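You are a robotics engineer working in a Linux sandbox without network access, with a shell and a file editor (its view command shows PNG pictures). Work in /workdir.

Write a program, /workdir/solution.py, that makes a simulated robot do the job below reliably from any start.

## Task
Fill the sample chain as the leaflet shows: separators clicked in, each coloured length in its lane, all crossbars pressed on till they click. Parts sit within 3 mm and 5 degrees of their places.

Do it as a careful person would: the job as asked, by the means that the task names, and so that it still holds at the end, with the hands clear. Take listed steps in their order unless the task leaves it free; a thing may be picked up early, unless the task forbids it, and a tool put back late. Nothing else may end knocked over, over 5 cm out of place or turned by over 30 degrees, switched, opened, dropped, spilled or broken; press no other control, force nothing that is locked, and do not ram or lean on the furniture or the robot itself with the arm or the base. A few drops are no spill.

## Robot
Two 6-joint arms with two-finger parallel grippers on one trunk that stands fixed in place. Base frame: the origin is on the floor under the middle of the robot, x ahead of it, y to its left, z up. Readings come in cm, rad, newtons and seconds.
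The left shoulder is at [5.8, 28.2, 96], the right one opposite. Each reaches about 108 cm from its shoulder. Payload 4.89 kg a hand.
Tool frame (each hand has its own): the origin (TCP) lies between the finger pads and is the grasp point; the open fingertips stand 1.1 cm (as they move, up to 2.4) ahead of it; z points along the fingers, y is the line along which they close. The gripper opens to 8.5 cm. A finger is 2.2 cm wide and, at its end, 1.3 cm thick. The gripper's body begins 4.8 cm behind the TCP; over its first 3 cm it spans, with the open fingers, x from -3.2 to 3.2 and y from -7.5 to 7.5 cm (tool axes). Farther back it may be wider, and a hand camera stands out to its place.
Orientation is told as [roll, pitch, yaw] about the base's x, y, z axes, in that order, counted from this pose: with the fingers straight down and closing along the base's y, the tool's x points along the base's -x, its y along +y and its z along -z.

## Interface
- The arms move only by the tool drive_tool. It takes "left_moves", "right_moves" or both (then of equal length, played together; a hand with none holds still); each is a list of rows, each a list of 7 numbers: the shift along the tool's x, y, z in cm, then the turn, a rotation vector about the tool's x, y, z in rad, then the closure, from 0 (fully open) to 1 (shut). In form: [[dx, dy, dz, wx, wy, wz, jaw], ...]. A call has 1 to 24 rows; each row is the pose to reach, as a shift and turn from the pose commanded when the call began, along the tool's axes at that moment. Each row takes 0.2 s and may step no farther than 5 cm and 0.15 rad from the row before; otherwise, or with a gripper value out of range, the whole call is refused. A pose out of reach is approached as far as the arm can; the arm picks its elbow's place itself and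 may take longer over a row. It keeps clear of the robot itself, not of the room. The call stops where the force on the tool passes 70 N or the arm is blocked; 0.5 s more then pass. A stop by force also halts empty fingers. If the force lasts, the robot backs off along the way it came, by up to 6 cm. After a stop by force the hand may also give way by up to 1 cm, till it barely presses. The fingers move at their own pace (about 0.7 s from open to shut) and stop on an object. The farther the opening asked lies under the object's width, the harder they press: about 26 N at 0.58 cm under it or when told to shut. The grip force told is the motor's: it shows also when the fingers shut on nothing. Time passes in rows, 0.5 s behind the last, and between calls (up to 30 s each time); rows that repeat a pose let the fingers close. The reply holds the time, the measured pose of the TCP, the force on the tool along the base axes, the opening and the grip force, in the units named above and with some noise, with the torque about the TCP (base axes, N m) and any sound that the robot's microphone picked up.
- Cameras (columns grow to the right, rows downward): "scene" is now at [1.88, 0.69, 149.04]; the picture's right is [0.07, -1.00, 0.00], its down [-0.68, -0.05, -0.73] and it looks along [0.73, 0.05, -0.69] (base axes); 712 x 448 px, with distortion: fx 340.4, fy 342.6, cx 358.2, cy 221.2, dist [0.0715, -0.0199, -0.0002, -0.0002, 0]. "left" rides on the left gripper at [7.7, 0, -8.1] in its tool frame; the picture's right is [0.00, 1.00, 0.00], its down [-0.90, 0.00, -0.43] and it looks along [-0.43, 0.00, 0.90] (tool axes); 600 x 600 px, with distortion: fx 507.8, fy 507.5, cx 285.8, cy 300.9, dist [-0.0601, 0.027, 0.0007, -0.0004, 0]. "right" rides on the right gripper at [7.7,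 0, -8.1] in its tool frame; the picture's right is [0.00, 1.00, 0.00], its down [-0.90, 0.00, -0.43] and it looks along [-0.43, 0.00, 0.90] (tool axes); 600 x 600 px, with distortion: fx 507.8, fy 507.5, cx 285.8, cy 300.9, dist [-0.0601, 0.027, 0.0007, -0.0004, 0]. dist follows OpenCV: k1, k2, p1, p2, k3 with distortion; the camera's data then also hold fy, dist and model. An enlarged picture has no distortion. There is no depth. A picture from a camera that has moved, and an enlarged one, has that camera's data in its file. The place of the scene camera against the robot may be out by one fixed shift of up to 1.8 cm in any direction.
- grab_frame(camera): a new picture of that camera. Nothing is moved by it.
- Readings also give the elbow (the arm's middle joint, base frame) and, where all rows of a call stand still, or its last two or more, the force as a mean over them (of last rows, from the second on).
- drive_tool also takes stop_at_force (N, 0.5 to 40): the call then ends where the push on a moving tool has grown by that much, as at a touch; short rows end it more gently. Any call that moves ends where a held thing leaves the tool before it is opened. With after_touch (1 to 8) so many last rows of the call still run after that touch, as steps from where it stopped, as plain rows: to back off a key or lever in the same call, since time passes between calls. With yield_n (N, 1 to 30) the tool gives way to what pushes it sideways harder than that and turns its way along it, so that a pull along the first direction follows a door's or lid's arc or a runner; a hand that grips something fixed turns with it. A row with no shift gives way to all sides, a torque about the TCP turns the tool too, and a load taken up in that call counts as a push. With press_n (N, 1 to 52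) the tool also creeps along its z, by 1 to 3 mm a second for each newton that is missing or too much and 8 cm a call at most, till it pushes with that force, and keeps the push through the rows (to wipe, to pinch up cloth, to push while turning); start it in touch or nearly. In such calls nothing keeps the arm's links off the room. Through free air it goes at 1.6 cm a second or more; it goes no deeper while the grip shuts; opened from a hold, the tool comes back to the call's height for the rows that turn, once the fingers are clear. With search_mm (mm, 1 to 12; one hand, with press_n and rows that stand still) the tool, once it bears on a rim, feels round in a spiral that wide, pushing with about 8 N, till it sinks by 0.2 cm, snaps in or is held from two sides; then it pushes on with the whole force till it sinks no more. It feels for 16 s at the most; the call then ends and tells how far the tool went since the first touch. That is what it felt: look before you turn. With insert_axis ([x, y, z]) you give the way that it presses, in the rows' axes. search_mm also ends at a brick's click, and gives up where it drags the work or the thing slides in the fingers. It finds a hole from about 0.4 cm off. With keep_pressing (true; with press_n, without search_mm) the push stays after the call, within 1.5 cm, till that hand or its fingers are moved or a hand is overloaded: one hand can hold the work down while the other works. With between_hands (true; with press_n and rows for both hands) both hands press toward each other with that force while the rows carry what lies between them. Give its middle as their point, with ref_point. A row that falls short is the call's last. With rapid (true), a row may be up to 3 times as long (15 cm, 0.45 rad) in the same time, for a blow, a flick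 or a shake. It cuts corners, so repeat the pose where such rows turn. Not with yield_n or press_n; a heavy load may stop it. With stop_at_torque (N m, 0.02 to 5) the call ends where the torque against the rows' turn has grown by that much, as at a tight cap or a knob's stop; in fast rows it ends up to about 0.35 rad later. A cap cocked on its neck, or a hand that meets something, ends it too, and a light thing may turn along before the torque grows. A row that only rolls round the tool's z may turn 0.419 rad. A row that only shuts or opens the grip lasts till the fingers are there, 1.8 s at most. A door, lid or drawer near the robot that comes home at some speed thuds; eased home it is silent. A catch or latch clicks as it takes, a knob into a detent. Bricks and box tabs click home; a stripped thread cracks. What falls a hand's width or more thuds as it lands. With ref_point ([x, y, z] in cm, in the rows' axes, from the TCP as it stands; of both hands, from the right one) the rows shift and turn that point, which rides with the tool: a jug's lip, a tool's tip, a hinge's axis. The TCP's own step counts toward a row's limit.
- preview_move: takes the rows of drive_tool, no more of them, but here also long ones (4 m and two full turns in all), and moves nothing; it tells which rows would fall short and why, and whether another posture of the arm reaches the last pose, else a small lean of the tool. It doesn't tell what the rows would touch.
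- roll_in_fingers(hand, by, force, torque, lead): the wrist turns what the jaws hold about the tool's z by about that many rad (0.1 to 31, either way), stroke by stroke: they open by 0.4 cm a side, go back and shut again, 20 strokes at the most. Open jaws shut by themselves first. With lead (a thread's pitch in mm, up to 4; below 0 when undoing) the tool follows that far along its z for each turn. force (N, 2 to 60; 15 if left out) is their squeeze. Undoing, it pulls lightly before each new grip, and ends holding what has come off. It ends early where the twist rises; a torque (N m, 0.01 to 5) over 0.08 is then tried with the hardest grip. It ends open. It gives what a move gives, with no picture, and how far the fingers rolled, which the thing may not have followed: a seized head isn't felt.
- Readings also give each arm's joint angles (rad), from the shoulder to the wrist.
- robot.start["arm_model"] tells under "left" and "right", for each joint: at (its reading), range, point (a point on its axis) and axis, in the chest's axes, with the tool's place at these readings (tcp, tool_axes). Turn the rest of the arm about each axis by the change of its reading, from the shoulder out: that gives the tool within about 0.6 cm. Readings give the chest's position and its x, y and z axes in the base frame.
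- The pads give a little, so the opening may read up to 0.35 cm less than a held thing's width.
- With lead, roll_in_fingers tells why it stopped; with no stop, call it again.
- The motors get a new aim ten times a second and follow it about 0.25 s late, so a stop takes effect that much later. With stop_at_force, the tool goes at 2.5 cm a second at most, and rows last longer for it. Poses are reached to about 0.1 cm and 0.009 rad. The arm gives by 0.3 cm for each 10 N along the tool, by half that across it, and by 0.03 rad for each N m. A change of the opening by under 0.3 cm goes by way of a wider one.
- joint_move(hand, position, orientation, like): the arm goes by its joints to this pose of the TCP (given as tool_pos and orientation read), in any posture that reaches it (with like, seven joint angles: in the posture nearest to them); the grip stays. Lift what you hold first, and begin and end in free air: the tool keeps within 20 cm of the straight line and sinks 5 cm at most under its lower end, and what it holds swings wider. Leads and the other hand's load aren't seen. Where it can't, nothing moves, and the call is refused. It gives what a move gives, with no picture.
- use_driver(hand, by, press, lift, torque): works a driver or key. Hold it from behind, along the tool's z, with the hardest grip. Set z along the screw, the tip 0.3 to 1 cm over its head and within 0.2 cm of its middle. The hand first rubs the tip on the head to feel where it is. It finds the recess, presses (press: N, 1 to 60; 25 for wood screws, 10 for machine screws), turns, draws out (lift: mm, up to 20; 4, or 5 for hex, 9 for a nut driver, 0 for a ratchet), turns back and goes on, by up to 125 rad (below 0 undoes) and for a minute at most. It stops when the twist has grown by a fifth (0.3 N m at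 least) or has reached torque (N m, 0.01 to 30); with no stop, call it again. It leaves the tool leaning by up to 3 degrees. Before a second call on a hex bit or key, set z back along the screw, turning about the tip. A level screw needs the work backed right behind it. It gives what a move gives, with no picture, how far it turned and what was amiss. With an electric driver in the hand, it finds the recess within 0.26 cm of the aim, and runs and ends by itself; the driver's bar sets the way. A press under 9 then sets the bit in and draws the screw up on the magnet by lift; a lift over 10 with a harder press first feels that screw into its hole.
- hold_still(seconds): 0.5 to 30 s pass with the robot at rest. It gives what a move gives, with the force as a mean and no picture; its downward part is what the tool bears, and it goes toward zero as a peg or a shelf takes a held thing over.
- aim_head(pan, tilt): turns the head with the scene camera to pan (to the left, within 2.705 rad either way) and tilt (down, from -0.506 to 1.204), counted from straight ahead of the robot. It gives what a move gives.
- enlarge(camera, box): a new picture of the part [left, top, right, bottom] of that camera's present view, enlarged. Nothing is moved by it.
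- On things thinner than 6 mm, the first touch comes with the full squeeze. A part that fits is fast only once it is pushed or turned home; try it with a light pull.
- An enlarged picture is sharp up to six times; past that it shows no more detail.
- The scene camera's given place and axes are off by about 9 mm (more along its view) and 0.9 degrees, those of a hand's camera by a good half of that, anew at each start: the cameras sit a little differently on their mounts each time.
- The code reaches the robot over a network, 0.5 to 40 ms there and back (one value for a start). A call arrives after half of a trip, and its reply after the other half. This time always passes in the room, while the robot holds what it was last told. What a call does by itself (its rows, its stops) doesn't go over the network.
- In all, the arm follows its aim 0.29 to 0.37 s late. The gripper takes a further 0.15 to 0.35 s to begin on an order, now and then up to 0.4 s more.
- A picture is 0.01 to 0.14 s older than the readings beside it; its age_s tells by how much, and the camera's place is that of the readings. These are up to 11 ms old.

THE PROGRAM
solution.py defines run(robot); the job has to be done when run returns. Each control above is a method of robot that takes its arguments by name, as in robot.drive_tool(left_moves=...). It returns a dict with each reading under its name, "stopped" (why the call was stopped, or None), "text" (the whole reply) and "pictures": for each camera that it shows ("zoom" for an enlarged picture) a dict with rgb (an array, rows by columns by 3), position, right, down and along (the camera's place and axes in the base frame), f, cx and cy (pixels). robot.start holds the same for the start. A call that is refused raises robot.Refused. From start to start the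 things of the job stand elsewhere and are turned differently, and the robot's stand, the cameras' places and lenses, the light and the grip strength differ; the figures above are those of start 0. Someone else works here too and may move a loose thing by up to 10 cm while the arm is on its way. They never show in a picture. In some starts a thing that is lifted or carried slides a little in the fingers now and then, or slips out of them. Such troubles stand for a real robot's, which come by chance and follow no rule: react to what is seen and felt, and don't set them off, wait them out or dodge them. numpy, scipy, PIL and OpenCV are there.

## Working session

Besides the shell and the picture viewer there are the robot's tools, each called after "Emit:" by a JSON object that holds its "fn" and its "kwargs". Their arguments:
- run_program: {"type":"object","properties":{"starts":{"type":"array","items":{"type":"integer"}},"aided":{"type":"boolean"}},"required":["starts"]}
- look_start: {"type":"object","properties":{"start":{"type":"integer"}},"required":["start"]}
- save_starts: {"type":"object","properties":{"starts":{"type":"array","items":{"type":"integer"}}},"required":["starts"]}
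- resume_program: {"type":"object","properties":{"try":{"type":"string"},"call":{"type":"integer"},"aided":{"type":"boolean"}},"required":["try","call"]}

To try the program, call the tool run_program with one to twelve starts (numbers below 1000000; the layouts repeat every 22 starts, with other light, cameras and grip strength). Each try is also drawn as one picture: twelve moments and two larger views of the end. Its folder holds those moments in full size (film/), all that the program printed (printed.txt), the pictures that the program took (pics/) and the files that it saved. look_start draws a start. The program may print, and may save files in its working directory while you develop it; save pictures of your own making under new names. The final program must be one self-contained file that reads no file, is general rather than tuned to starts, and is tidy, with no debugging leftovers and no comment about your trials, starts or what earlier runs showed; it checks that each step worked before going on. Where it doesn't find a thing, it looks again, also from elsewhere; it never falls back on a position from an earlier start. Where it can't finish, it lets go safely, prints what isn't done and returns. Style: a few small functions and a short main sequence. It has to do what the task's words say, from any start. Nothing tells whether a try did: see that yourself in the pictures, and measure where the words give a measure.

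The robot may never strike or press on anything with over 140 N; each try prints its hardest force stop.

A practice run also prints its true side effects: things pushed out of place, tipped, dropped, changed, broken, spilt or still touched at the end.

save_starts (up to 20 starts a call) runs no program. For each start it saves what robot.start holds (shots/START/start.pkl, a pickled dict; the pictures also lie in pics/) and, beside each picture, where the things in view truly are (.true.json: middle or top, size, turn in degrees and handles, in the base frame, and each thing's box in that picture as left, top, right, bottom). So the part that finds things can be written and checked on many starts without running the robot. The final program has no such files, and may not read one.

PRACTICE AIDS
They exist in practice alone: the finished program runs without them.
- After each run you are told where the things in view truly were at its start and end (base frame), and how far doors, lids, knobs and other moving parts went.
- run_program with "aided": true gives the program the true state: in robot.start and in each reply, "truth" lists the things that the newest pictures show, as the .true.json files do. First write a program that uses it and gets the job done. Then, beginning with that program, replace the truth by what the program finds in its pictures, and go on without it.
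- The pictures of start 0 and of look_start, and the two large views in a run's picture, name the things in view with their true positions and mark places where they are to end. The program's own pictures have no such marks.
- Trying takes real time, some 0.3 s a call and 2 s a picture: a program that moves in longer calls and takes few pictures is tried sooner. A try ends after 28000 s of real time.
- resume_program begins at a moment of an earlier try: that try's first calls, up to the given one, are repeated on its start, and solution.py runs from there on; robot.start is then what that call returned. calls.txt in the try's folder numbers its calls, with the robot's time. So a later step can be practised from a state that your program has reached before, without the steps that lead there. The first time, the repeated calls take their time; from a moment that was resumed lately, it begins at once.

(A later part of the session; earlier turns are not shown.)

```bash
cd /workdir; for d in runs/019_start*; do echo "== $d"; grep -E "PROBE|TRIAL|FINDER|END|part failed" $d/log.txt | cut -c1-220; done
```

```text
== runs/019_start23
PROBE w 1.1 read 1.12 stop 1 tipz 1.54 y -0.05
PROBE w 2.0 read 1.96 stop 1 tipz 1.58 y 0.03
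PROBE w 0.3 read 0.35 stop 1 tipz 0.98 y 0.00
TRIAL footpress no foot [-0.2  -8.35] axis [-0.99  0.12 -0.03] stop 1 off [ 0.03 -0.13] tipz 1.56 -> 1.59 F [0.  0.3 7.8] w 0.03 0.03 0.03 grip 36 truth [-1.38 -8.13  1.3 ] tilt 94 None
TRIAL ridge no foot [-0.25 -7.9 ] axis [-1.    0.04 -0.05] stop 1 off [0.03 0.03] tipz 1.58 -> 1.65 F [ 0.3 -0.8  1.1] w 0.00 0.00 0.00 grip 35 truth [-1.28 -7.83  1.3 ] tilt 94 None
TRIAL ridgepress no foot [-0.17 -7.93] axis [-1.    0.03 -0.05] stop 1 off [ 0.02 -0.07] tipz 1.45 -> 1.56 F [-0.4 -0.3  6.2] w 0.00 0.00 0.00 grip 35 truth [-1.18 -7.83  1.3 ] tilt 94 None
TRIAL foot no foot [ 0.01 -7.92] axis [-1.    0.03 -0.05] stop 1 off [-0.03 -0.01] tipz 1.54 -> 1.62 F [0.2 1.  2.4] w 0.02 0.02 0.02 grip 35 truth [-1.08 -7.83  1.3 ] tilt 94 None
TRIAL ridgeroll no foot [-0.06 -7.89] axis [-1.    0.04 -0.05] stop 1 off [-0.05 -0.02] tipz 1.39 -> 1.58 F [1.2 0.3 3.2] w 0.02 0.02 0.02 grip 36 truth [-1.18 -7.83  1.3 ] tilt 94 None
FINDER calls 112 missing 0 unknown []
FINDER calls 67 missing 0 unknown []
FINDER calls 28 missing 0 unknown []
FINDER calls 26 missing 0 unknown []
END #600 real 1482 cpu 189 rss 285
== runs/019_start25
PROBE w 1.1 read 1.06 stop 1 tipz 1.47 y -0.00
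PROBE w 1.7 read 1.66 stop 1 tipz 1.57 y 0.04
PROBE w 0.3 read 0.35 stop 1 tipz 0.98 y 0.05
TRIAL ridgeroll no foot [-0.02  8.38] axis [-0.99 -0.11 -0.03] stop 1 off [0.01 0.01] tipz 1.41 -> 1.61 F [-0.5  0.3  3.6] w 0.01 0.01 0.01 grip 31 truth [-1.13  8.21  1.3 ] tilt 94 None
TRIAL foot no foot [-0.06  8.41] axis [-0.99 -0.11 -0.05] stop 1 off [ 0.03 -0.03] tipz 1.58 -> 1.62 F [0.2 0.2 2.6] w 0.00 0.00 0.00 grip 32 truth [-1.23  8.21  1.3 ] tilt 94 None
TRIAL ridgepress no foot [-0.16  8.72] axis [-0.99 -0.09 -0.06] stop 1 off [-0.02  0.02] tipz 1.46 -> 1.55 F [-0.2  0.2  5.4] w 0.02 0.02 0.02 grip 31 truth [-1.13  8.61  1.3 ] tilt 94 None
TRIAL ridge no foot [-0.01  8.75] axis [-0.99 -0.09 -0.06] stop 1 off [ 0.   -0.04] tipz 1.47 -> 1.61 F [-0.3 -0.4  3.4] w 0.02 0.02 0.02 grip 32 truth [-1.03  8.61  1.3 ] tilt 94 None
TRIAL footpress no foot [0.09 8.74] axis [-0.99 -0.09 -0.06] stop 1 off [ 0.03 -0.01] tipz 1.58 -> 1.58 F [1.  0.3 7.7] w 0.00 0.00 0.00 grip 30 truth [-1.13  8.71  1.3 ] tilt 94 None
FINDER calls 111 missing 1 unknown [(array([-2.64, -8.9 ,  2.4 ]), 107)]
FINDER calls 21 missing 0 unknown []
FINDER calls 19 missing 0 unknown []
FINDER calls 18 missing 0 unknown []
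END #546 real 1267 cpu 144 rss 289
== runs/019_start26
PROBE w 1.7 read 1.70 stop 1 tipz 1.63 y -0.01
PROBE w 2.0 read 2.00 stop 1 tipz 1.61 y -0.01
PROBE w 0.3 read 0.40 stop 1 tipz 1.00 y -0.01
TRIAL footpress no foot [-0.01 -2.58] axis [-1.    0.09 -0.03] stop 1 off [ 0.08 -0.05] tipz 1.59 -> 1.61 F [ 0.3 -0.1  5.7] w 0.00 0.00 0.00 grip 27 truth [-1.14 -2.47  1.3 ] tilt 94 None
TRIAL ridgeroll no foot [-0.22 -3.06] axis [-1.    0.05 -0.05] stop 1 off [0.04 0.  ] tipz 1.44 -> 1.67 F [-0.2 -0.2  0.8] w 0.00 0.00 0.00 grip 27 truth [-1.24 -2.97  1.3 ] tilt 94 None
TRIAL foot no foot [-0.2  -3.09] axis [-1.    0.05 -0.06] stop 1 off [-0.01 -0.03] tipz 1.58 -> 1.66 F [-0.4 -0.2  2.5] w 0.02 0.02 0.02 grip 26 truth [-1.24 -3.07  1.3 ] tilt 94 None
TRIAL ridgepress no foot [-0.26 -2.87] axis [-1.    0.04 -0.06] stop 1 off [ 0.06 -0.01] tipz 1.51 -> 1.58 F [-0.1 -0.1  5.7] w 0.01 0.01 0.01 grip 23 truth [-1.24 -2.77  1.3 ] tilt 94 None
TRIAL ridge no foot [-0.19 -2.81] axis [-1.    0.03 -0.07] stop 1 off [-0.    0.04] tipz 1.49 -> 1.63 F [0.4 0.2 3. ] w 0.03 0.03 0.03 grip 27 truth [-1.24 -2.77  1.3 ] tilt 94 None
FINDER calls 91 missing 0 unknown [(array([0.78, 1.62, 2.5 ]), 112)]
FINDER calls 170 missing 1 unknown [(array([-1.14, -2.77,  1.3 ]), 94)]
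FINDER calls 174 missing 2 unknown [(array([-1.14, -2.77,  1.3 ]), 94), (array([0.78, 1.62, 2.5 ]), 112)]
FINDER calls 135 missing 1 unknown [(array([-1.14, -2.77,  1.3 ]), 94)]
END #1008 real 2766 cpu 400 rss 285
== runs/019_start29
PROBE w 1.4 read 1.38 stop 1 tipz 1.59 y -0.08
PROBE w 0.8 read 0.79 stop 1 tipz 1.41 y -0.03
PROBE w 2.0 read 1.98 stop 1 tipz 1.62 y 0.03
TRIAL footpress no foot [-0.04 -8.37] axis [ 1.    0.02 -0.06] stop 1 off [-0.05 -0.05] tipz 1.61 -> 1.63 F [-1.5 -3.5  7.4] w 0.00 0.00 0.00 grip 24 truth [ 0.97 -8.09  1.3 ] tilt 94 None
TRIAL ridgepress no foot [-0.06 -7.92] axis [ 1.   -0.03 -0.08] stop 1 off [ 0.03 -0.  ] tipz 1.60 -> 1.62 F [0.3 0.4 5.3] w 0.00 0.00 0.00 grip 24 truth [ 0.97 -7.99  1.3 ] tilt 94 None
TRIAL ridgeroll no foot [-0.19 -7.9 ] axis [ 1.   -0.02 -0.06] stop 1 off [-0.02 -0.02] tipz 1.71 -> 1.74 F [ 0.8 -0.3 -0.3] w 0.00 0.00 0.00 grip 22 truth [ 0.87 -7.99  1.3 ] tilt 94 None
TRIAL ridge no foot [-0.19 -7.91] axis [ 1.   -0.02 -0.06] stop 1 off [ 0.03 -0.04] tipz 1.63 -> 1.69 F [-0.4  0.8  0.8] w 0.04 0.04 0.04 grip 21 truth [ 0.87 -7.99  1.3 ] tilt 94 None
TRIAL foot no foot [-0.22 -7.92] axis [ 1.   -0.01 -0.07] stop 1 off [-0.01 -0.07] tipz 1.62 -> 1.68 F [-0.2  1.1  2.3] w 0.00 0.00 0.00 grip 24 truth [ 0.97 -8.69  1.3 ] tilt 94 None
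FINDER calls 27 missing 0 unknown [(array([2.7 , 1.61, 2.5 ]), 66)]
FINDER calls 188 missing 1 unknown [(array([2.7 , 1.61, 2.5 ]), 66)]
FINDER calls 36 missing 0 unknown [(array([2.7 , 1.61, 2.5 ]), 66)]
FINDER calls 44 missing 0 unknown [(array([2.5 , 2.41, 2.3 ]), 77)]
END #660 real 1688 cpu 220 rss 292
== runs/019_start30
PROBE w 0.8 read 0.81 stop 1 tipz 1.35 y 0.01
PROBE w 1.7 read 1.73 stop 1 tipz 1.59 y 0.19
PROBE w 1.1 read 1.11 stop 1 tipz 1.52 y -0.06
TRIAL footpress no foot [-0.11 -8.38] axis [ 1.    0.08 -0.04] stop 1 off [ 0.04 -0.01] tipz 1.62 -> 1.62 F [-0.9 -2.8  6. ] w 0.00 0.00 0.00 grip 24 truth [ 0.89 -7.9   1.3 ] tilt 94 None
TRIAL ridge no foot [-0.07 -8.55] axis [ 1.   -0.03 -0.04] stop 1 off [-0.01 -0.02] tipz 1.47 -> 1.63 F [0.2 0.  2.8] w 0.01 0.01 0.01 grip 23 truth [ 0.8 -8.6  1.3] tilt 94 None
TRIAL ridgepress no foot [-0.31 -8.54] axis [ 1.   -0.01 -0.01] stop 1 off [0.06 0.09] tipz 1.46 -> 1.60 F [-0.5 -0.2  5.7] w 0.01 0.01 0.01 grip 22 truth [ 0.8 -8.7  1.3] tilt 94 None
TRIAL ridgeroll no foot [-0.25 -8.63] axis [ 1.   -0.   -0.04] stop 1 off [ 0.05 -0.01] tipz 1.41 -> 1.62 F [ 0.  -0.8  3.4] w 0.01 0.01 0.01 grip 24 truth [ 0.9 -8.6  1.3] tilt 94 None
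TRIAL foot no foot [-0.16 -8.62] axis [ 1.   -0.   -0.06] stop 1 off [0.04 0.02] tipz 1.61 -> 1.63 F [-0.5 -0.8  2.5] w 0.00 0.00 0.00 grip 21 truth [ 0.99 -7.99  1.3 ] tilt 94 None
FINDER calls 46 missing 0 unknown []
FINDER calls 67 missing 0 unknown []
FINDER calls 189 missing 0 unknown []
FINDER calls 48 missing 0 unknown []
END #742 real 1926 cpu 254 rss 309
== runs/019_start34
PROBE w 1.4 read 1.36 stop 1 tipz 1.57 y 0.02
PROBE w 1.1 read 1.09 stop 1 tipz 1.48 y -0.01
PROBE w 1.7 read 1.67 stop 1 tipz 1.61 y 0.03
TRIAL ridgepress no foot [-0.34 -8.37] axis [-1.   -0.    0.05] stop 1 off [-0.02 -0.1 ] tipz 1.48 -> 1.59 F [-0.5 -0.2  6.8] w 0.00 0.00 0.00 grip 34 truth [-1.28 -8.39  1.3 ] tilt 94 None
TRIAL foot no foot [-0.34 -8.33] axis [-1.    0.01 -0.03] stop 1 off [0.01 0.01] tipz 1.59 -> 1.65 F [-0.2  0.6  2.4] w 0.02 0.02 0.02 grip 33 truth [-1.28 -8.39  1.3 ] tilt 94 None
TRIAL footpress no foot [-0.42 -8.39] axis [-1.    0.   -0.04] stop 1 off [-0.02  0.02] tipz 1.60 -> 1.63 F [-0.5 -0.4  7.1] w 0.00 0.00 0.00 grip 33 truth [-1.38 -8.29  1.3 ] tilt 94 None
TRIAL ridgeroll no foot [-0.31 -7.9 ] axis [-1.    0.03 -0.04] stop 1 off [0.03 0.  ] tipz 1.52 -> 1.64 F [-1.1  0.   3.1] w 0.00 0.00 0.00 grip 34 truth [-1.38 -7.89  1.3 ] tilt 94 None
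TRIAL ridge no foot [-0.12 -7.9 ] axis [-1.    0.03 -0.07] stop 1 off [0.02 0.  ] tipz 1.60 -> 1.66 F [-0.1 -0.4  1.6] w 0.00 0.00 0.00 grip 32 truth [-1.18 -7.89  1.3 ] tilt 94 None
FINDER calls 22 missing 0 unknown []
FINDER calls 20 missing 0 unknown [(array([-1.32, 22.91,  1.1 ]), 92)]
FINDER calls 31 missing 0 unknown [(array([-1.32, 22.91,  1.1 ]), 92)]
FINDER calls 27 missing 0 unknown [(array([-1.32, 22.91,  1.1 ]), 92)]
END #490 real 1230 cpu 119 rss 279
== runs/019_start35
PROBE w 1.1 read 1.10 stop 1 tipz 1.48 y 0.02
PROBE w 1.4 read 1.41 stop 1 tipz 1.54 y 0.01
PROBE w 2.0 read 1.98 stop 1 tipz 1.56 y -0.07
TRIAL ridgepress no foot [-0.08 -2.83] axis [-1.   -0.02 -0.02] stop 1 off [-0.04  0.05] tipz 1.43 -> 1.54 F [ 0.1 -0.4  6.1] w 0.01 0.01 0.01 grip 19 truth [-1.09 -2.92  1.3 ] tilt 94 None
TRIAL ridgeroll no foot [ 0.06 -2.85] axis [-1.   -0.02 -0.06] stop 1 off [-0.   -0.05] tipz 1.38 -> 1.58 F [ 0.1 -0.2  3.9] w 0.00 0.00 0.00 grip 20 truth [-0.99 -2.92  1.3 ] tilt 94 None
TRIAL foot no foot [ 0.12 -2.87] axis [-1.   -0.02 -0.07] stop 1 off [-0.01  0.02] tipz 1.55 -> 1.60 F [ 0.3 -0.2  4. ] w 0.00 0.00 0.00 grip 20 truth [-1.09 -2.92  1.3 ] tilt 94 None
TRIAL ridge no foot [ 0.03 -2.96] axis [-1.   -0.05 -0.07] stop 1 off [-0.05 -0.02] tipz 1.43 -> 1.58 F [-0.8 -1.1  3.2] w 0.00 0.00 0.00 grip 20 truth [-0.99 -3.02  1.3 ] tilt 94 None
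TRIAL footpress no foot [ 0.1 -2.9] axis [-1.   -0.04 -0.06] stop 1 off [-0.02  0.04] tipz 1.55 -> 1.57 F [0.2 0.4 7.3] w 0.00 0.00 0.00 grip 18 truth [-1.09 -2.92  1.3 ] tilt 94 None
FINDER calls 25 missing 0 unknown []
FINDER calls 50 missing 0 unknown []
FINDER calls 28 missing 0 unknown []
FINDER calls 27 missing 0 unknown []
END #538 real 1314 cpu 147 rss 282
== runs/019_start36
PROBE w 1.7 read 1.67 stop 1 tipz 1.59 y -0.07
PROBE w 1.4 read 1.41 stop 1 tipz 1.60 y 0.11
PROBE w 1.1 read 1.07 stop 1 tipz 1.50 y 0.02
TRIAL ridgepress no foot [-0.13  8.43] axis [ 0.99 -0.09 -0.06] stop 1 off [-0.03 -0.06] tipz 1.49 -> 1.60 F [ 0.1 -0.6  5.3] w 0.00 0.00 0.00 grip 26 truth [0.88 8.39 1.3 ] tilt 94 None
TRIAL foot no foot [-0.04  8.39] axis [ 0.99 -0.08 -0.08] stop 1 off [-0.02  0.  ] tipz 1.60 -> 1.65 F [-0.8 -1.6  2.8] w 0.03 0.03 0.03 grip 24 truth [1.08 8.69 1.3 ] tilt 94 None
TRIAL ridgeroll no foot [0.16 8.88] axis [ 0.99 -0.12 -0.1 ] stop 1 off [0.09 0.08] tipz 1.73 -> 1.76 F [ 1.   0.4 -0.2] w 0.05 0.05 0.05 grip 26 truth [1.08 8.79 1.3 ] tilt 94 None
TRIAL ridge no foot [0.17 8.78] axis [ 0.99 -0.12 -0.07] stop 1 off [0.03 0.01] tipz 1.61 -> 1.68 F [-0.5  0.7  1.3] w 0.00 0.00 0.00 grip 24 truth [1.08 8.79 1.3 ] tilt 94 None
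TRIAL footpress no foot [0.17 8.82] axis [ 0.99 -0.11 -0.09] stop 1 off [ 0.02 -0.02] tipz 1.60 -> 1.61 F [-1.2 -1.8  6.5] w 0.00 0.00 0.00 grip 26 truth [1.28 8.79 1.3 ] tilt 94 None
FINDER calls 27 missing 0 unknown []
FINDER calls 18 missing 0 unknown []
FINDER calls 27 missing 0 unknown []
FINDER calls 44 missing 0 unknown [(array([1.28, 8.79, 1.3 ]), 94)]
END #489 real 1192 cpu 129 rss 279
== runs/019_start37
PROBE w 1.7 read 1.67 stop 1 tipz 1.63 y 0.04
PROBE w 1.1 read 1.09 stop 1 tipz 1.57 y -0.06
PROBE w 1.4 read 1.38 stop 1 tipz 1.61 y -0.01
TRIAL ridgepress no foot [ 0.17 -8.41] axis [ 1.   -0.04 -0.08] stop 1 off [-0.08  0.01] tipz 1.54 -> 1.65 F [-0.8 -0.1  7.1] w 0.00 0.00 0.00 grip 31 truth [ 1.06 -8.4   1.3 ] tilt 94 None
TRIAL footpress no foot [ 0.03 -8.36] axis [ 1.   -0.03 -0.06] stop 1 off [0.01 0.02] tipz 1.63 -> 1.66 F [-0.2  2.   8.6] w 0.00 0.00 0.00 grip 30 truth [ 0.96 -8.9   1.3 ] tilt 94 None
TRIAL ridge no foot [ 0.07 -8.9 ] axis [ 1.   -0.04 -0.06] stop 1 off [0.07 0.13] tipz 1.52 -> 1.67 F [-0.6 -0.5  3.2] w 0.00 0.00 0.00 grip 35 truth [ 1.16 -8.9   1.3 ] tilt 94 None
TRIAL ridgeroll no foot [ 0.25 -8.91] axis [ 1.   -0.04 -0.06] stop 1 off [ 0.02 -0.04] tipz 1.66 -> 1.69 F [-0.3  0.4  0.8] w 0.00 0.00 0.00 grip 32 truth [ 1.26 -9.    1.3 ] tilt 94 None
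TRIAL foot no foot [ 0.34 -8.92] axis [ 1.   -0.04 -0.07] stop 1 off [ 0.06 -0.07] tipz 1.64 -> 1.71 F [ 0.8 -0.9  0.5] w 0.00 0.00 0.00 grip 33 truth [ 1.56 -7.9   1.3 ] tilt 94 None
FINDER calls 18 missing 0 unknown []
FINDER calls 20 missing 0 unknown []
FINDER calls 47 missing 0 unknown []
FINDER calls 20 missing 0 unknown []
END #504 real 1237 cpu 131 rss 289
== runs/019_start38
PROBE w 1.7 read 1.73 stop 1 tipz 1.59 y -0.04
PROBE w 0.8 read 0.82 stop 1 tipz 1.43 y 0.04
PROBE w 0.3 read 0.26 stop 1 tipz 1.01 y -0.07
TRIAL foot no foot [-0.   -8.36] axis [ 1.   -0.02 -0.06] stop 1 off [0.06 0.06] tipz 1.58 -> 1.65 F [-1.  -0.1  3.1] w 0.03 0.03 0.03 grip 18 truth [ 1.22 -8.03  1.3 ] tilt 94 None
TRIAL ridgepress no foot [ 0.14 -7.93] axis [ 0.99 -0.09 -0.08] stop 1 off [ 0.14 -0.08] tipz 1.59 -> 1.61 F [-0.2  0.6  4.2] w 0.00 0.00 0.00 grip 17 truth [ 1.22 -8.03  1.3 ] tilt 94 None
TRIAL ridgeroll no foot [ 0.12 -7.91] axis [ 0.99 -0.08 -0.07] stop 1 off [ 0.   -0.14] tipz 1.53 -> 1.62 F [0.4 0.5 1. ] w 0.03 0.03 0.03 grip 18 truth [ 1.12 -8.03  1.3 ] tilt 94 None
TRIAL ridge no foot [ 0.14 -8.  ] axis [ 1.   -0.07 -0.06] stop 1 off [ 0.12 -0.02] tipz 1.47 -> 1.64 F [-1.  -0.1  2.7] w 0.00 0.00 0.00 grip 16 truth [ 1.22 -8.03  1.3 ] tilt 94 None
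TRIAL footpress no foot [ 0.22 -7.93] axis [ 1.   -0.04 -0.05] stop 1 off [-0.07  0.09] tipz 1.58 -> 1.63 F [-1.2 -2.9  6.6] w 0.01 0.01 0.01 grip 16 truth [ 1.32 -8.03  1.3 ] tilt 94 None
FINDER calls 19 missing 0 unknown []
FINDER calls 110 missing 0 unknown []
FINDER calls 158 missing 0 unknown []
FINDER calls 143 missing 1 unknown [(array([0.64, 7.57, 2.4 ]), 73)]
FINDER calls 45 missing 0 unknown [(array([0.64, 7.57, 2.4 ]), 73)]
END #872 real 2195 cpu 323 rss 290
```

```bash
cd /workdir; cat src/a_core.py src/b_things.py
```

```text
"""Fill the sample chain: six separators, four coloured lengths, five crossbars.

Lengths are in cm. All poses are 4 x 4 matrices in the chain's frame: origin on the bench
under the chain's middle, x across the chain (away from the robot), y along it, z up.
"""
import contextlib
import functools
import itertools
from collections import namedtuple
from dataclasses import dataclass

import cv2
import numpy as np
from scipy.optimize import least_squares
from scipy.spatial.distance import cdist
from scipy.spatial.transform import Rotation

X, Y, Z = np.eye(3)
BENCH_HEIGHT = 74.0
FINGERS_DOWN = np.diag([-1.0, 1.0, -1.0, 1.0])
FULL_OPENING = 8.5
SAFE_Z = 6.5

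FLOOR_Z, WALL_Z = 1.6, 5.0
LINKS = (-11.2, -5.6, 0.0, 5.6, 11.2)
SCREWS = np.array([[sx * x, sy * y, z] for x, y, z in ((6.9, 11.2, 2.5), (6.8, 17.3, 1.5))
                   for sx in (-1, 1) for sy in (-1, 1)])


class Failed(Exception):
    """A step did not work."""


# ---------------------------------------------------------------- geometry

def unit(v):
    return np.asarray(v, float) / (np.linalg.norm(v, axis=-1, keepdims=True) + 1e-12)


def dot(a, b):
    return np.sum(a * b, axis=-1)


def pose(place=(0, 0, 0), axes=np.eye(3)):
    result = np.zeros(np.broadcast_shapes(np.shape(place)[:-1], np.shape(axes)[:-2]) + (4, 4))
    result[..., :3, :3], result[..., :3, 3], result[..., 3, 3] = axes, place, 1
    return result


def slide(direction, by=1.0):
    return pose(np.multiply.outer(by, direction))


def spin(axis, by=1.0):
    return pose(axes=Rotation.from_rotvec(np.multiply.outer(by, axis)).as_matrix())


def step(six):
    """The pose of a shift and a rotation vector."""
    return slide(six[:3]) @ spin(six[3:])


def step_of(p):
    return np.r_[p[:3, 3], Rotation.from_matrix(p[:3, :3]).as_rotvec()]


def angle_between(a, b):
    return np.arccos(np.clip((np.sum(a[..., :3, :3] * b[..., :3, :3], axis=(-1, -2)) - 1) / 2, -1, 1))


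inverse = np.linalg.inv


def apply(p, points):
    """The points moved by a pose, or by each of many poses."""
    return np.asarray(points, float) @ np.swapaxes(p[..., :3, :3], -1, -2) + (p[:, None] if p.ndim > 2 else p)[..., :3, 3]


def lifted(p, by):
    return slide(Z, by) @ p


def span(low, high, spacing):
    return np.linspace(low, high, int(np.ceil(abs(high - low) / spacing - 1e-6)) + 1)


def lattice(*values):
    return np.stack(np.meshgrid(*values, indexing="ij"), -1).reshape(-1, len(values)).astype(float)


def plane(xs, ys, z):
    return lattice(xs, ys, [z]).reshape(len(xs), len(ys), 3)


CAMERA = slide([7.7, 0.0, -8.1]) @ spin(Y, -0.447) @ spin(Z, np.pi / 2)
EITHER_WAY = spin(Z, [0, np.pi])


# ---------------------------------------------------------------- the things on the bench

def boxes(*sizes):
    """Boxes given as (middle x, middle y, length in x, length in y, bottom, top)."""
    return np.array([[[x - a / 2, y - b / 2, low], [x + a / 2, y + b / 2, high]] for x, y, a, b, low, high in sizes])


def skin(shape, spacing):
    """Points all over the boxes' faces."""
    grids = [(lattice(*(span(a, b, spacing) for a, b in box.T)), box) for box in shape]
    return np.vstack([grid[np.isclose(grid[:, None], box).any((1, 2))] for grid, box in grids])


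@dataclass(eq=False)
class Kind:
    """The form and colour of a thing. Its first boxes make its body; a part has depths at which it is gripped."""
    name: str
    colour: str
    shape: np.ndarray
    depths: tuple = ()
    round: bool = False
    body: int = 1

    @property
    def size(self):
        return np.ptp(self.shape[:self.body], axis=(0, 1))

    @property
    def middle(self):
        return self.shape[:self.body, 0].min(0) + self.size / 2

    @property
    def rest(self):
        """The height of its origin when it stands on the bench."""
        return -self.shape[:, 0, 2].min()

    def points(self):
        return skin(self.shape, 0.4)

    def core(self):
        """Points well within its body."""
        return self.middle + self.size * lattice(*(span(-0.35, 0.35, 0.5 / s) for s in self.size))

    def edges(self):
        """Points on the edges of its body, each with its direction and its two faces' normals."""
        found = []
        for box, a, first, second in itertools.product(self.shape[:self.body], range(3), (-1, 1), (-1, 1)):
            half, (along, b, c) = np.ptp(box, axis=0) / 2, np.roll(np.eye(3), -a, axis=0)
            for share in span(-1, 1, max(0.06, 0.15 / half[a]))[1:-1]:
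                found.append((box.mean(0) + half * (share * along + first * b + second * c), along, first * b, second * c))
        return np.swapaxes(found, 0, 1)


@dataclass(eq=False)
class Thing:
    kind: Kind
    at: np.ndarray
    measured: bool = False

    @property
    def place(self):
        return self.at[:3, 3]

    @property
    def points(self):
        return apply(self.at, self.kind.points)

    @property
    def width(self):
        """Its size along y, the line along which the fingers close if it is in the tool's frame."""
        return round(self.kind.size[abs(self.at[1, :3]).argmax()], 1)

    def lies_like(self, other):
        return self.kind is other.kind and cdist(self.points[::7], other.points).min(1).max() < 0.5


CHAIN = Kind("chain", "dark", boxes(*[(side * 5.4, 0, 0.8, 32, 1.0, WALL_Z) for side in (-1, 1)],
                                    *[(0, link, 10, 2.4, 1.0, FLOOR_Z) for link in LINKS]))
PLATE = Kind("plate", "pale", boxes((0, 0, 15.8, 36.8, 0, 1.0), *[(x, y, 0.9, 0.9, 1.0, z) for x, y, z in SCREWS],
                                    *[(x, y, 2.2, 2.4, 1.0, 2.0) for x, y, z in SCREWS[:4]]))
BACKDROP = Kind("leaflet and bins", "pale", boxes((48, 0, 29, 54, 0, 3), (49, 0, 27, 54, 3, 8), (50, 0, 24, 150, 0, 12),
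                                                  (50, 0, 24, 54, 12, 17), (52, 0, 20, 54, 17, 34)))
SOCKETS = lattice([-4.5, 0, 4.5], [-2.8, 2.8], [3.3])
STAND = Kind("stand", "blue", boxes((0, 0, 14, 11, -0.6, 0), *[(x, y, 1.3, 2.4, 0, 0.6) for x, y, _ in SOCKETS]))
TRAY = Kind("tray", "yellow", boxes((0, 0, 22.4, 10, -0.4, 0), *[(0, y, 22.4, 0.8, 0, 1.4) for y in (-3.2, 3.2)]))
RACK = Kind("rack", "yellow", boxes((0, 0, 24.4, 14.4, -0.4, 0), *[(x, 0, 2.2, 14.4, 0, 1.7) for x in (-11.1, 11.1)]))
SEPARATOR = Kind("separator", "pale", boxes((0, 0, 0.4, 2.0, -2.5, 0), (0, 0, 0.7, 2.2, -2.7, -2.5),
                                            (0, 0, 0.4, 1.4, -3.2, -2.7)),
                 (1.6, 1.2, 0.9, 0.7, 0.55, 0.45, 0.35, 0.12, 0.01), body=3)
BAR = Kind("crossbar", "dark", boxes((0, 0, 11.6, 2.0, -0.6, 0), *[(x, 0, 0.36, 1.4, -1.3, -0.6) for x in (-4.8, 4.8)]),
           (0.9, 0.75, 0.6, 0.5, 0.4))

SLOTS = [slide([x, y, 4.3]) for y in (-5.6, 5.6) for x in (2.6, 0, -2.6)]
NOTCHES = [slide([0, link, WALL_Z]) for link in (-5.6, 5.6, 0.0, 11.2, -11.2)]
LANES = {Kind(f"{colour} length", colour, boxes((0, 0, 34, 2 * r, -r, r)), (r + 0.55, r + 0.35), round=True):
         slide([x, 0, FLOOR_Z + r]) @ spin(Z, np.pi / 2)
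         for colour, r, x in (("blue", 0.6, -1.3), ("grey", 0.7, 1.3), ("orange", 0.8, -3.9), ("green", 0.6, 3.9))}
SEATS = [(SEPARATOR, slot) for slot in SLOTS] + list(LANES.items()) + [(BAR, notch) for notch in NOTCHES]
FIXED = [Thing(kind, np.eye(4)) for kind in (CHAIN, PLATE, BACKDROP)]


def upper_face(thing):
    """The frame, within the thing's own, of the face of its body that looks up, and the body's half size in it."""
    turns = np.vstack([spin(Y, np.arange(4) * np.pi / 2), spin(X, [-np.pi / 2, np.pi / 2])])
    turn = turns[(thing.at @ turns)[:, 2, 2].argmax()]
    half = abs(thing.kind.size @ turn[:3, :3]) / 2
    return slide(thing.kind.middle) @ turn @ slide(Z, half[2]), half


def upright(thing):
    return thing.at[2, 2] > 0.7


def on_edge(thing):
    return thing.kind is BAR and abs(thing.at[2, 1]) > 0.65


def fingertip(opening):
    """How far the fingertips stand ahead of the TCP."""
    return np.sqrt(5.75 ** 2 - (opening / 2 - 0.57) ** 2) - 3.33


@functools.cache
def hand(opening):
    """The gripper as a kind of thing, in the tool's frame."""
    tip, half = fingertip(opening), opening / 2
    fingers = [(0, side * (half + 0.65), 2.2, 1.3, tip - 3.9, tip) for side in (-1, 1)]
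    knuckles = [(0, side * (half + 2.55), 2.6, 2.5, tip - 4.5, tip - min(2.45 + opening / 4, 3.25)) for side in (-1, 1)]
    links = [(0, side * (half + 1.55), 3.6, 3.1, tip - 6.0, tip - 3.7) for side in (-1, 1)]
    links += [(0, side * (4.3 + opening / 6.25), 4, 4, -7.5, -3.4) for side in (-1, 1)]
    body = [(0, 0, 6.4, 9, -7.5, -4.8), (-0.8, 0, 9.4, 9, -12, -7.5), (7.8, 0, 4.2, 2.8, -12, -7.4)]
    kind = Kind("hand", "dark", boxes(*fingers, *knuckles, *links, *body))
    kind.points = np.vstack([skin(kind.shape[:2], 0.45), skin(kind.shape[2:6], 0.9), skin(kind.shape[6:], 2.0)])
    return kind


class Relief:
    """The height of whatever stands on the bench, cell by cell."""

    CELL, CORNER = 0.1, np.array([-20.0, -72.0])

    def __init__(self, things):
        self.heights, self.widened = np.zeros((640, 1440), np.float32), {}
        for thing in things:
            for box in thing.kind.shape:
                self.add(box, thing.at, thing.kind.round)

    def add(self, box, at, rounded):
        cells = np.ix_(*(np.arange(c.min(), c.max() + 1) for c in self.cells(apply(at, lattice(*box.T)))))
        along_x, along_y, upward, origin = inverse(at)[:3].T[..., None, None]
        ground = origin + sum(way * (corner + self.CELL * c) for way, corner, c in zip((along_x, along_y), self.CORNER, cells))
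        crossings = (box[..., None, None] - ground) / (upward + 1e-9)
        bottom, top = crossings.min(0).max(0), crossings.max(0).min(0)
        sunk = box[1, 1] - np.sqrt(np.maximum(box[1, 1] ** 2 - ground[1] ** 2, 0)) if rounded else 0
        self.heights[cells] = np.maximum(self.heights[cells], (top - sunk) * (bottom < top))

    def cells(self, points):
        return tuple(np.clip((points[..., k] - self.CORNER[k]) / self.CELL + 0.5, 0, size - 1).astype(int)
                     for k, size in enumerate(self.heights.shape))

    def gap(self, points, margin):
        """How far the points stay above everything within the margin of them."""
        size = 2 * int(round(margin / self.CELL)) + 1
        if size not in self.widened:
            self.widened[size] = cv2.dilate(self.heights, np.ones((size, size), np.uint8))
        return (points[..., 2] - self.widened[size][self.cells(points)]).min(-1)
```

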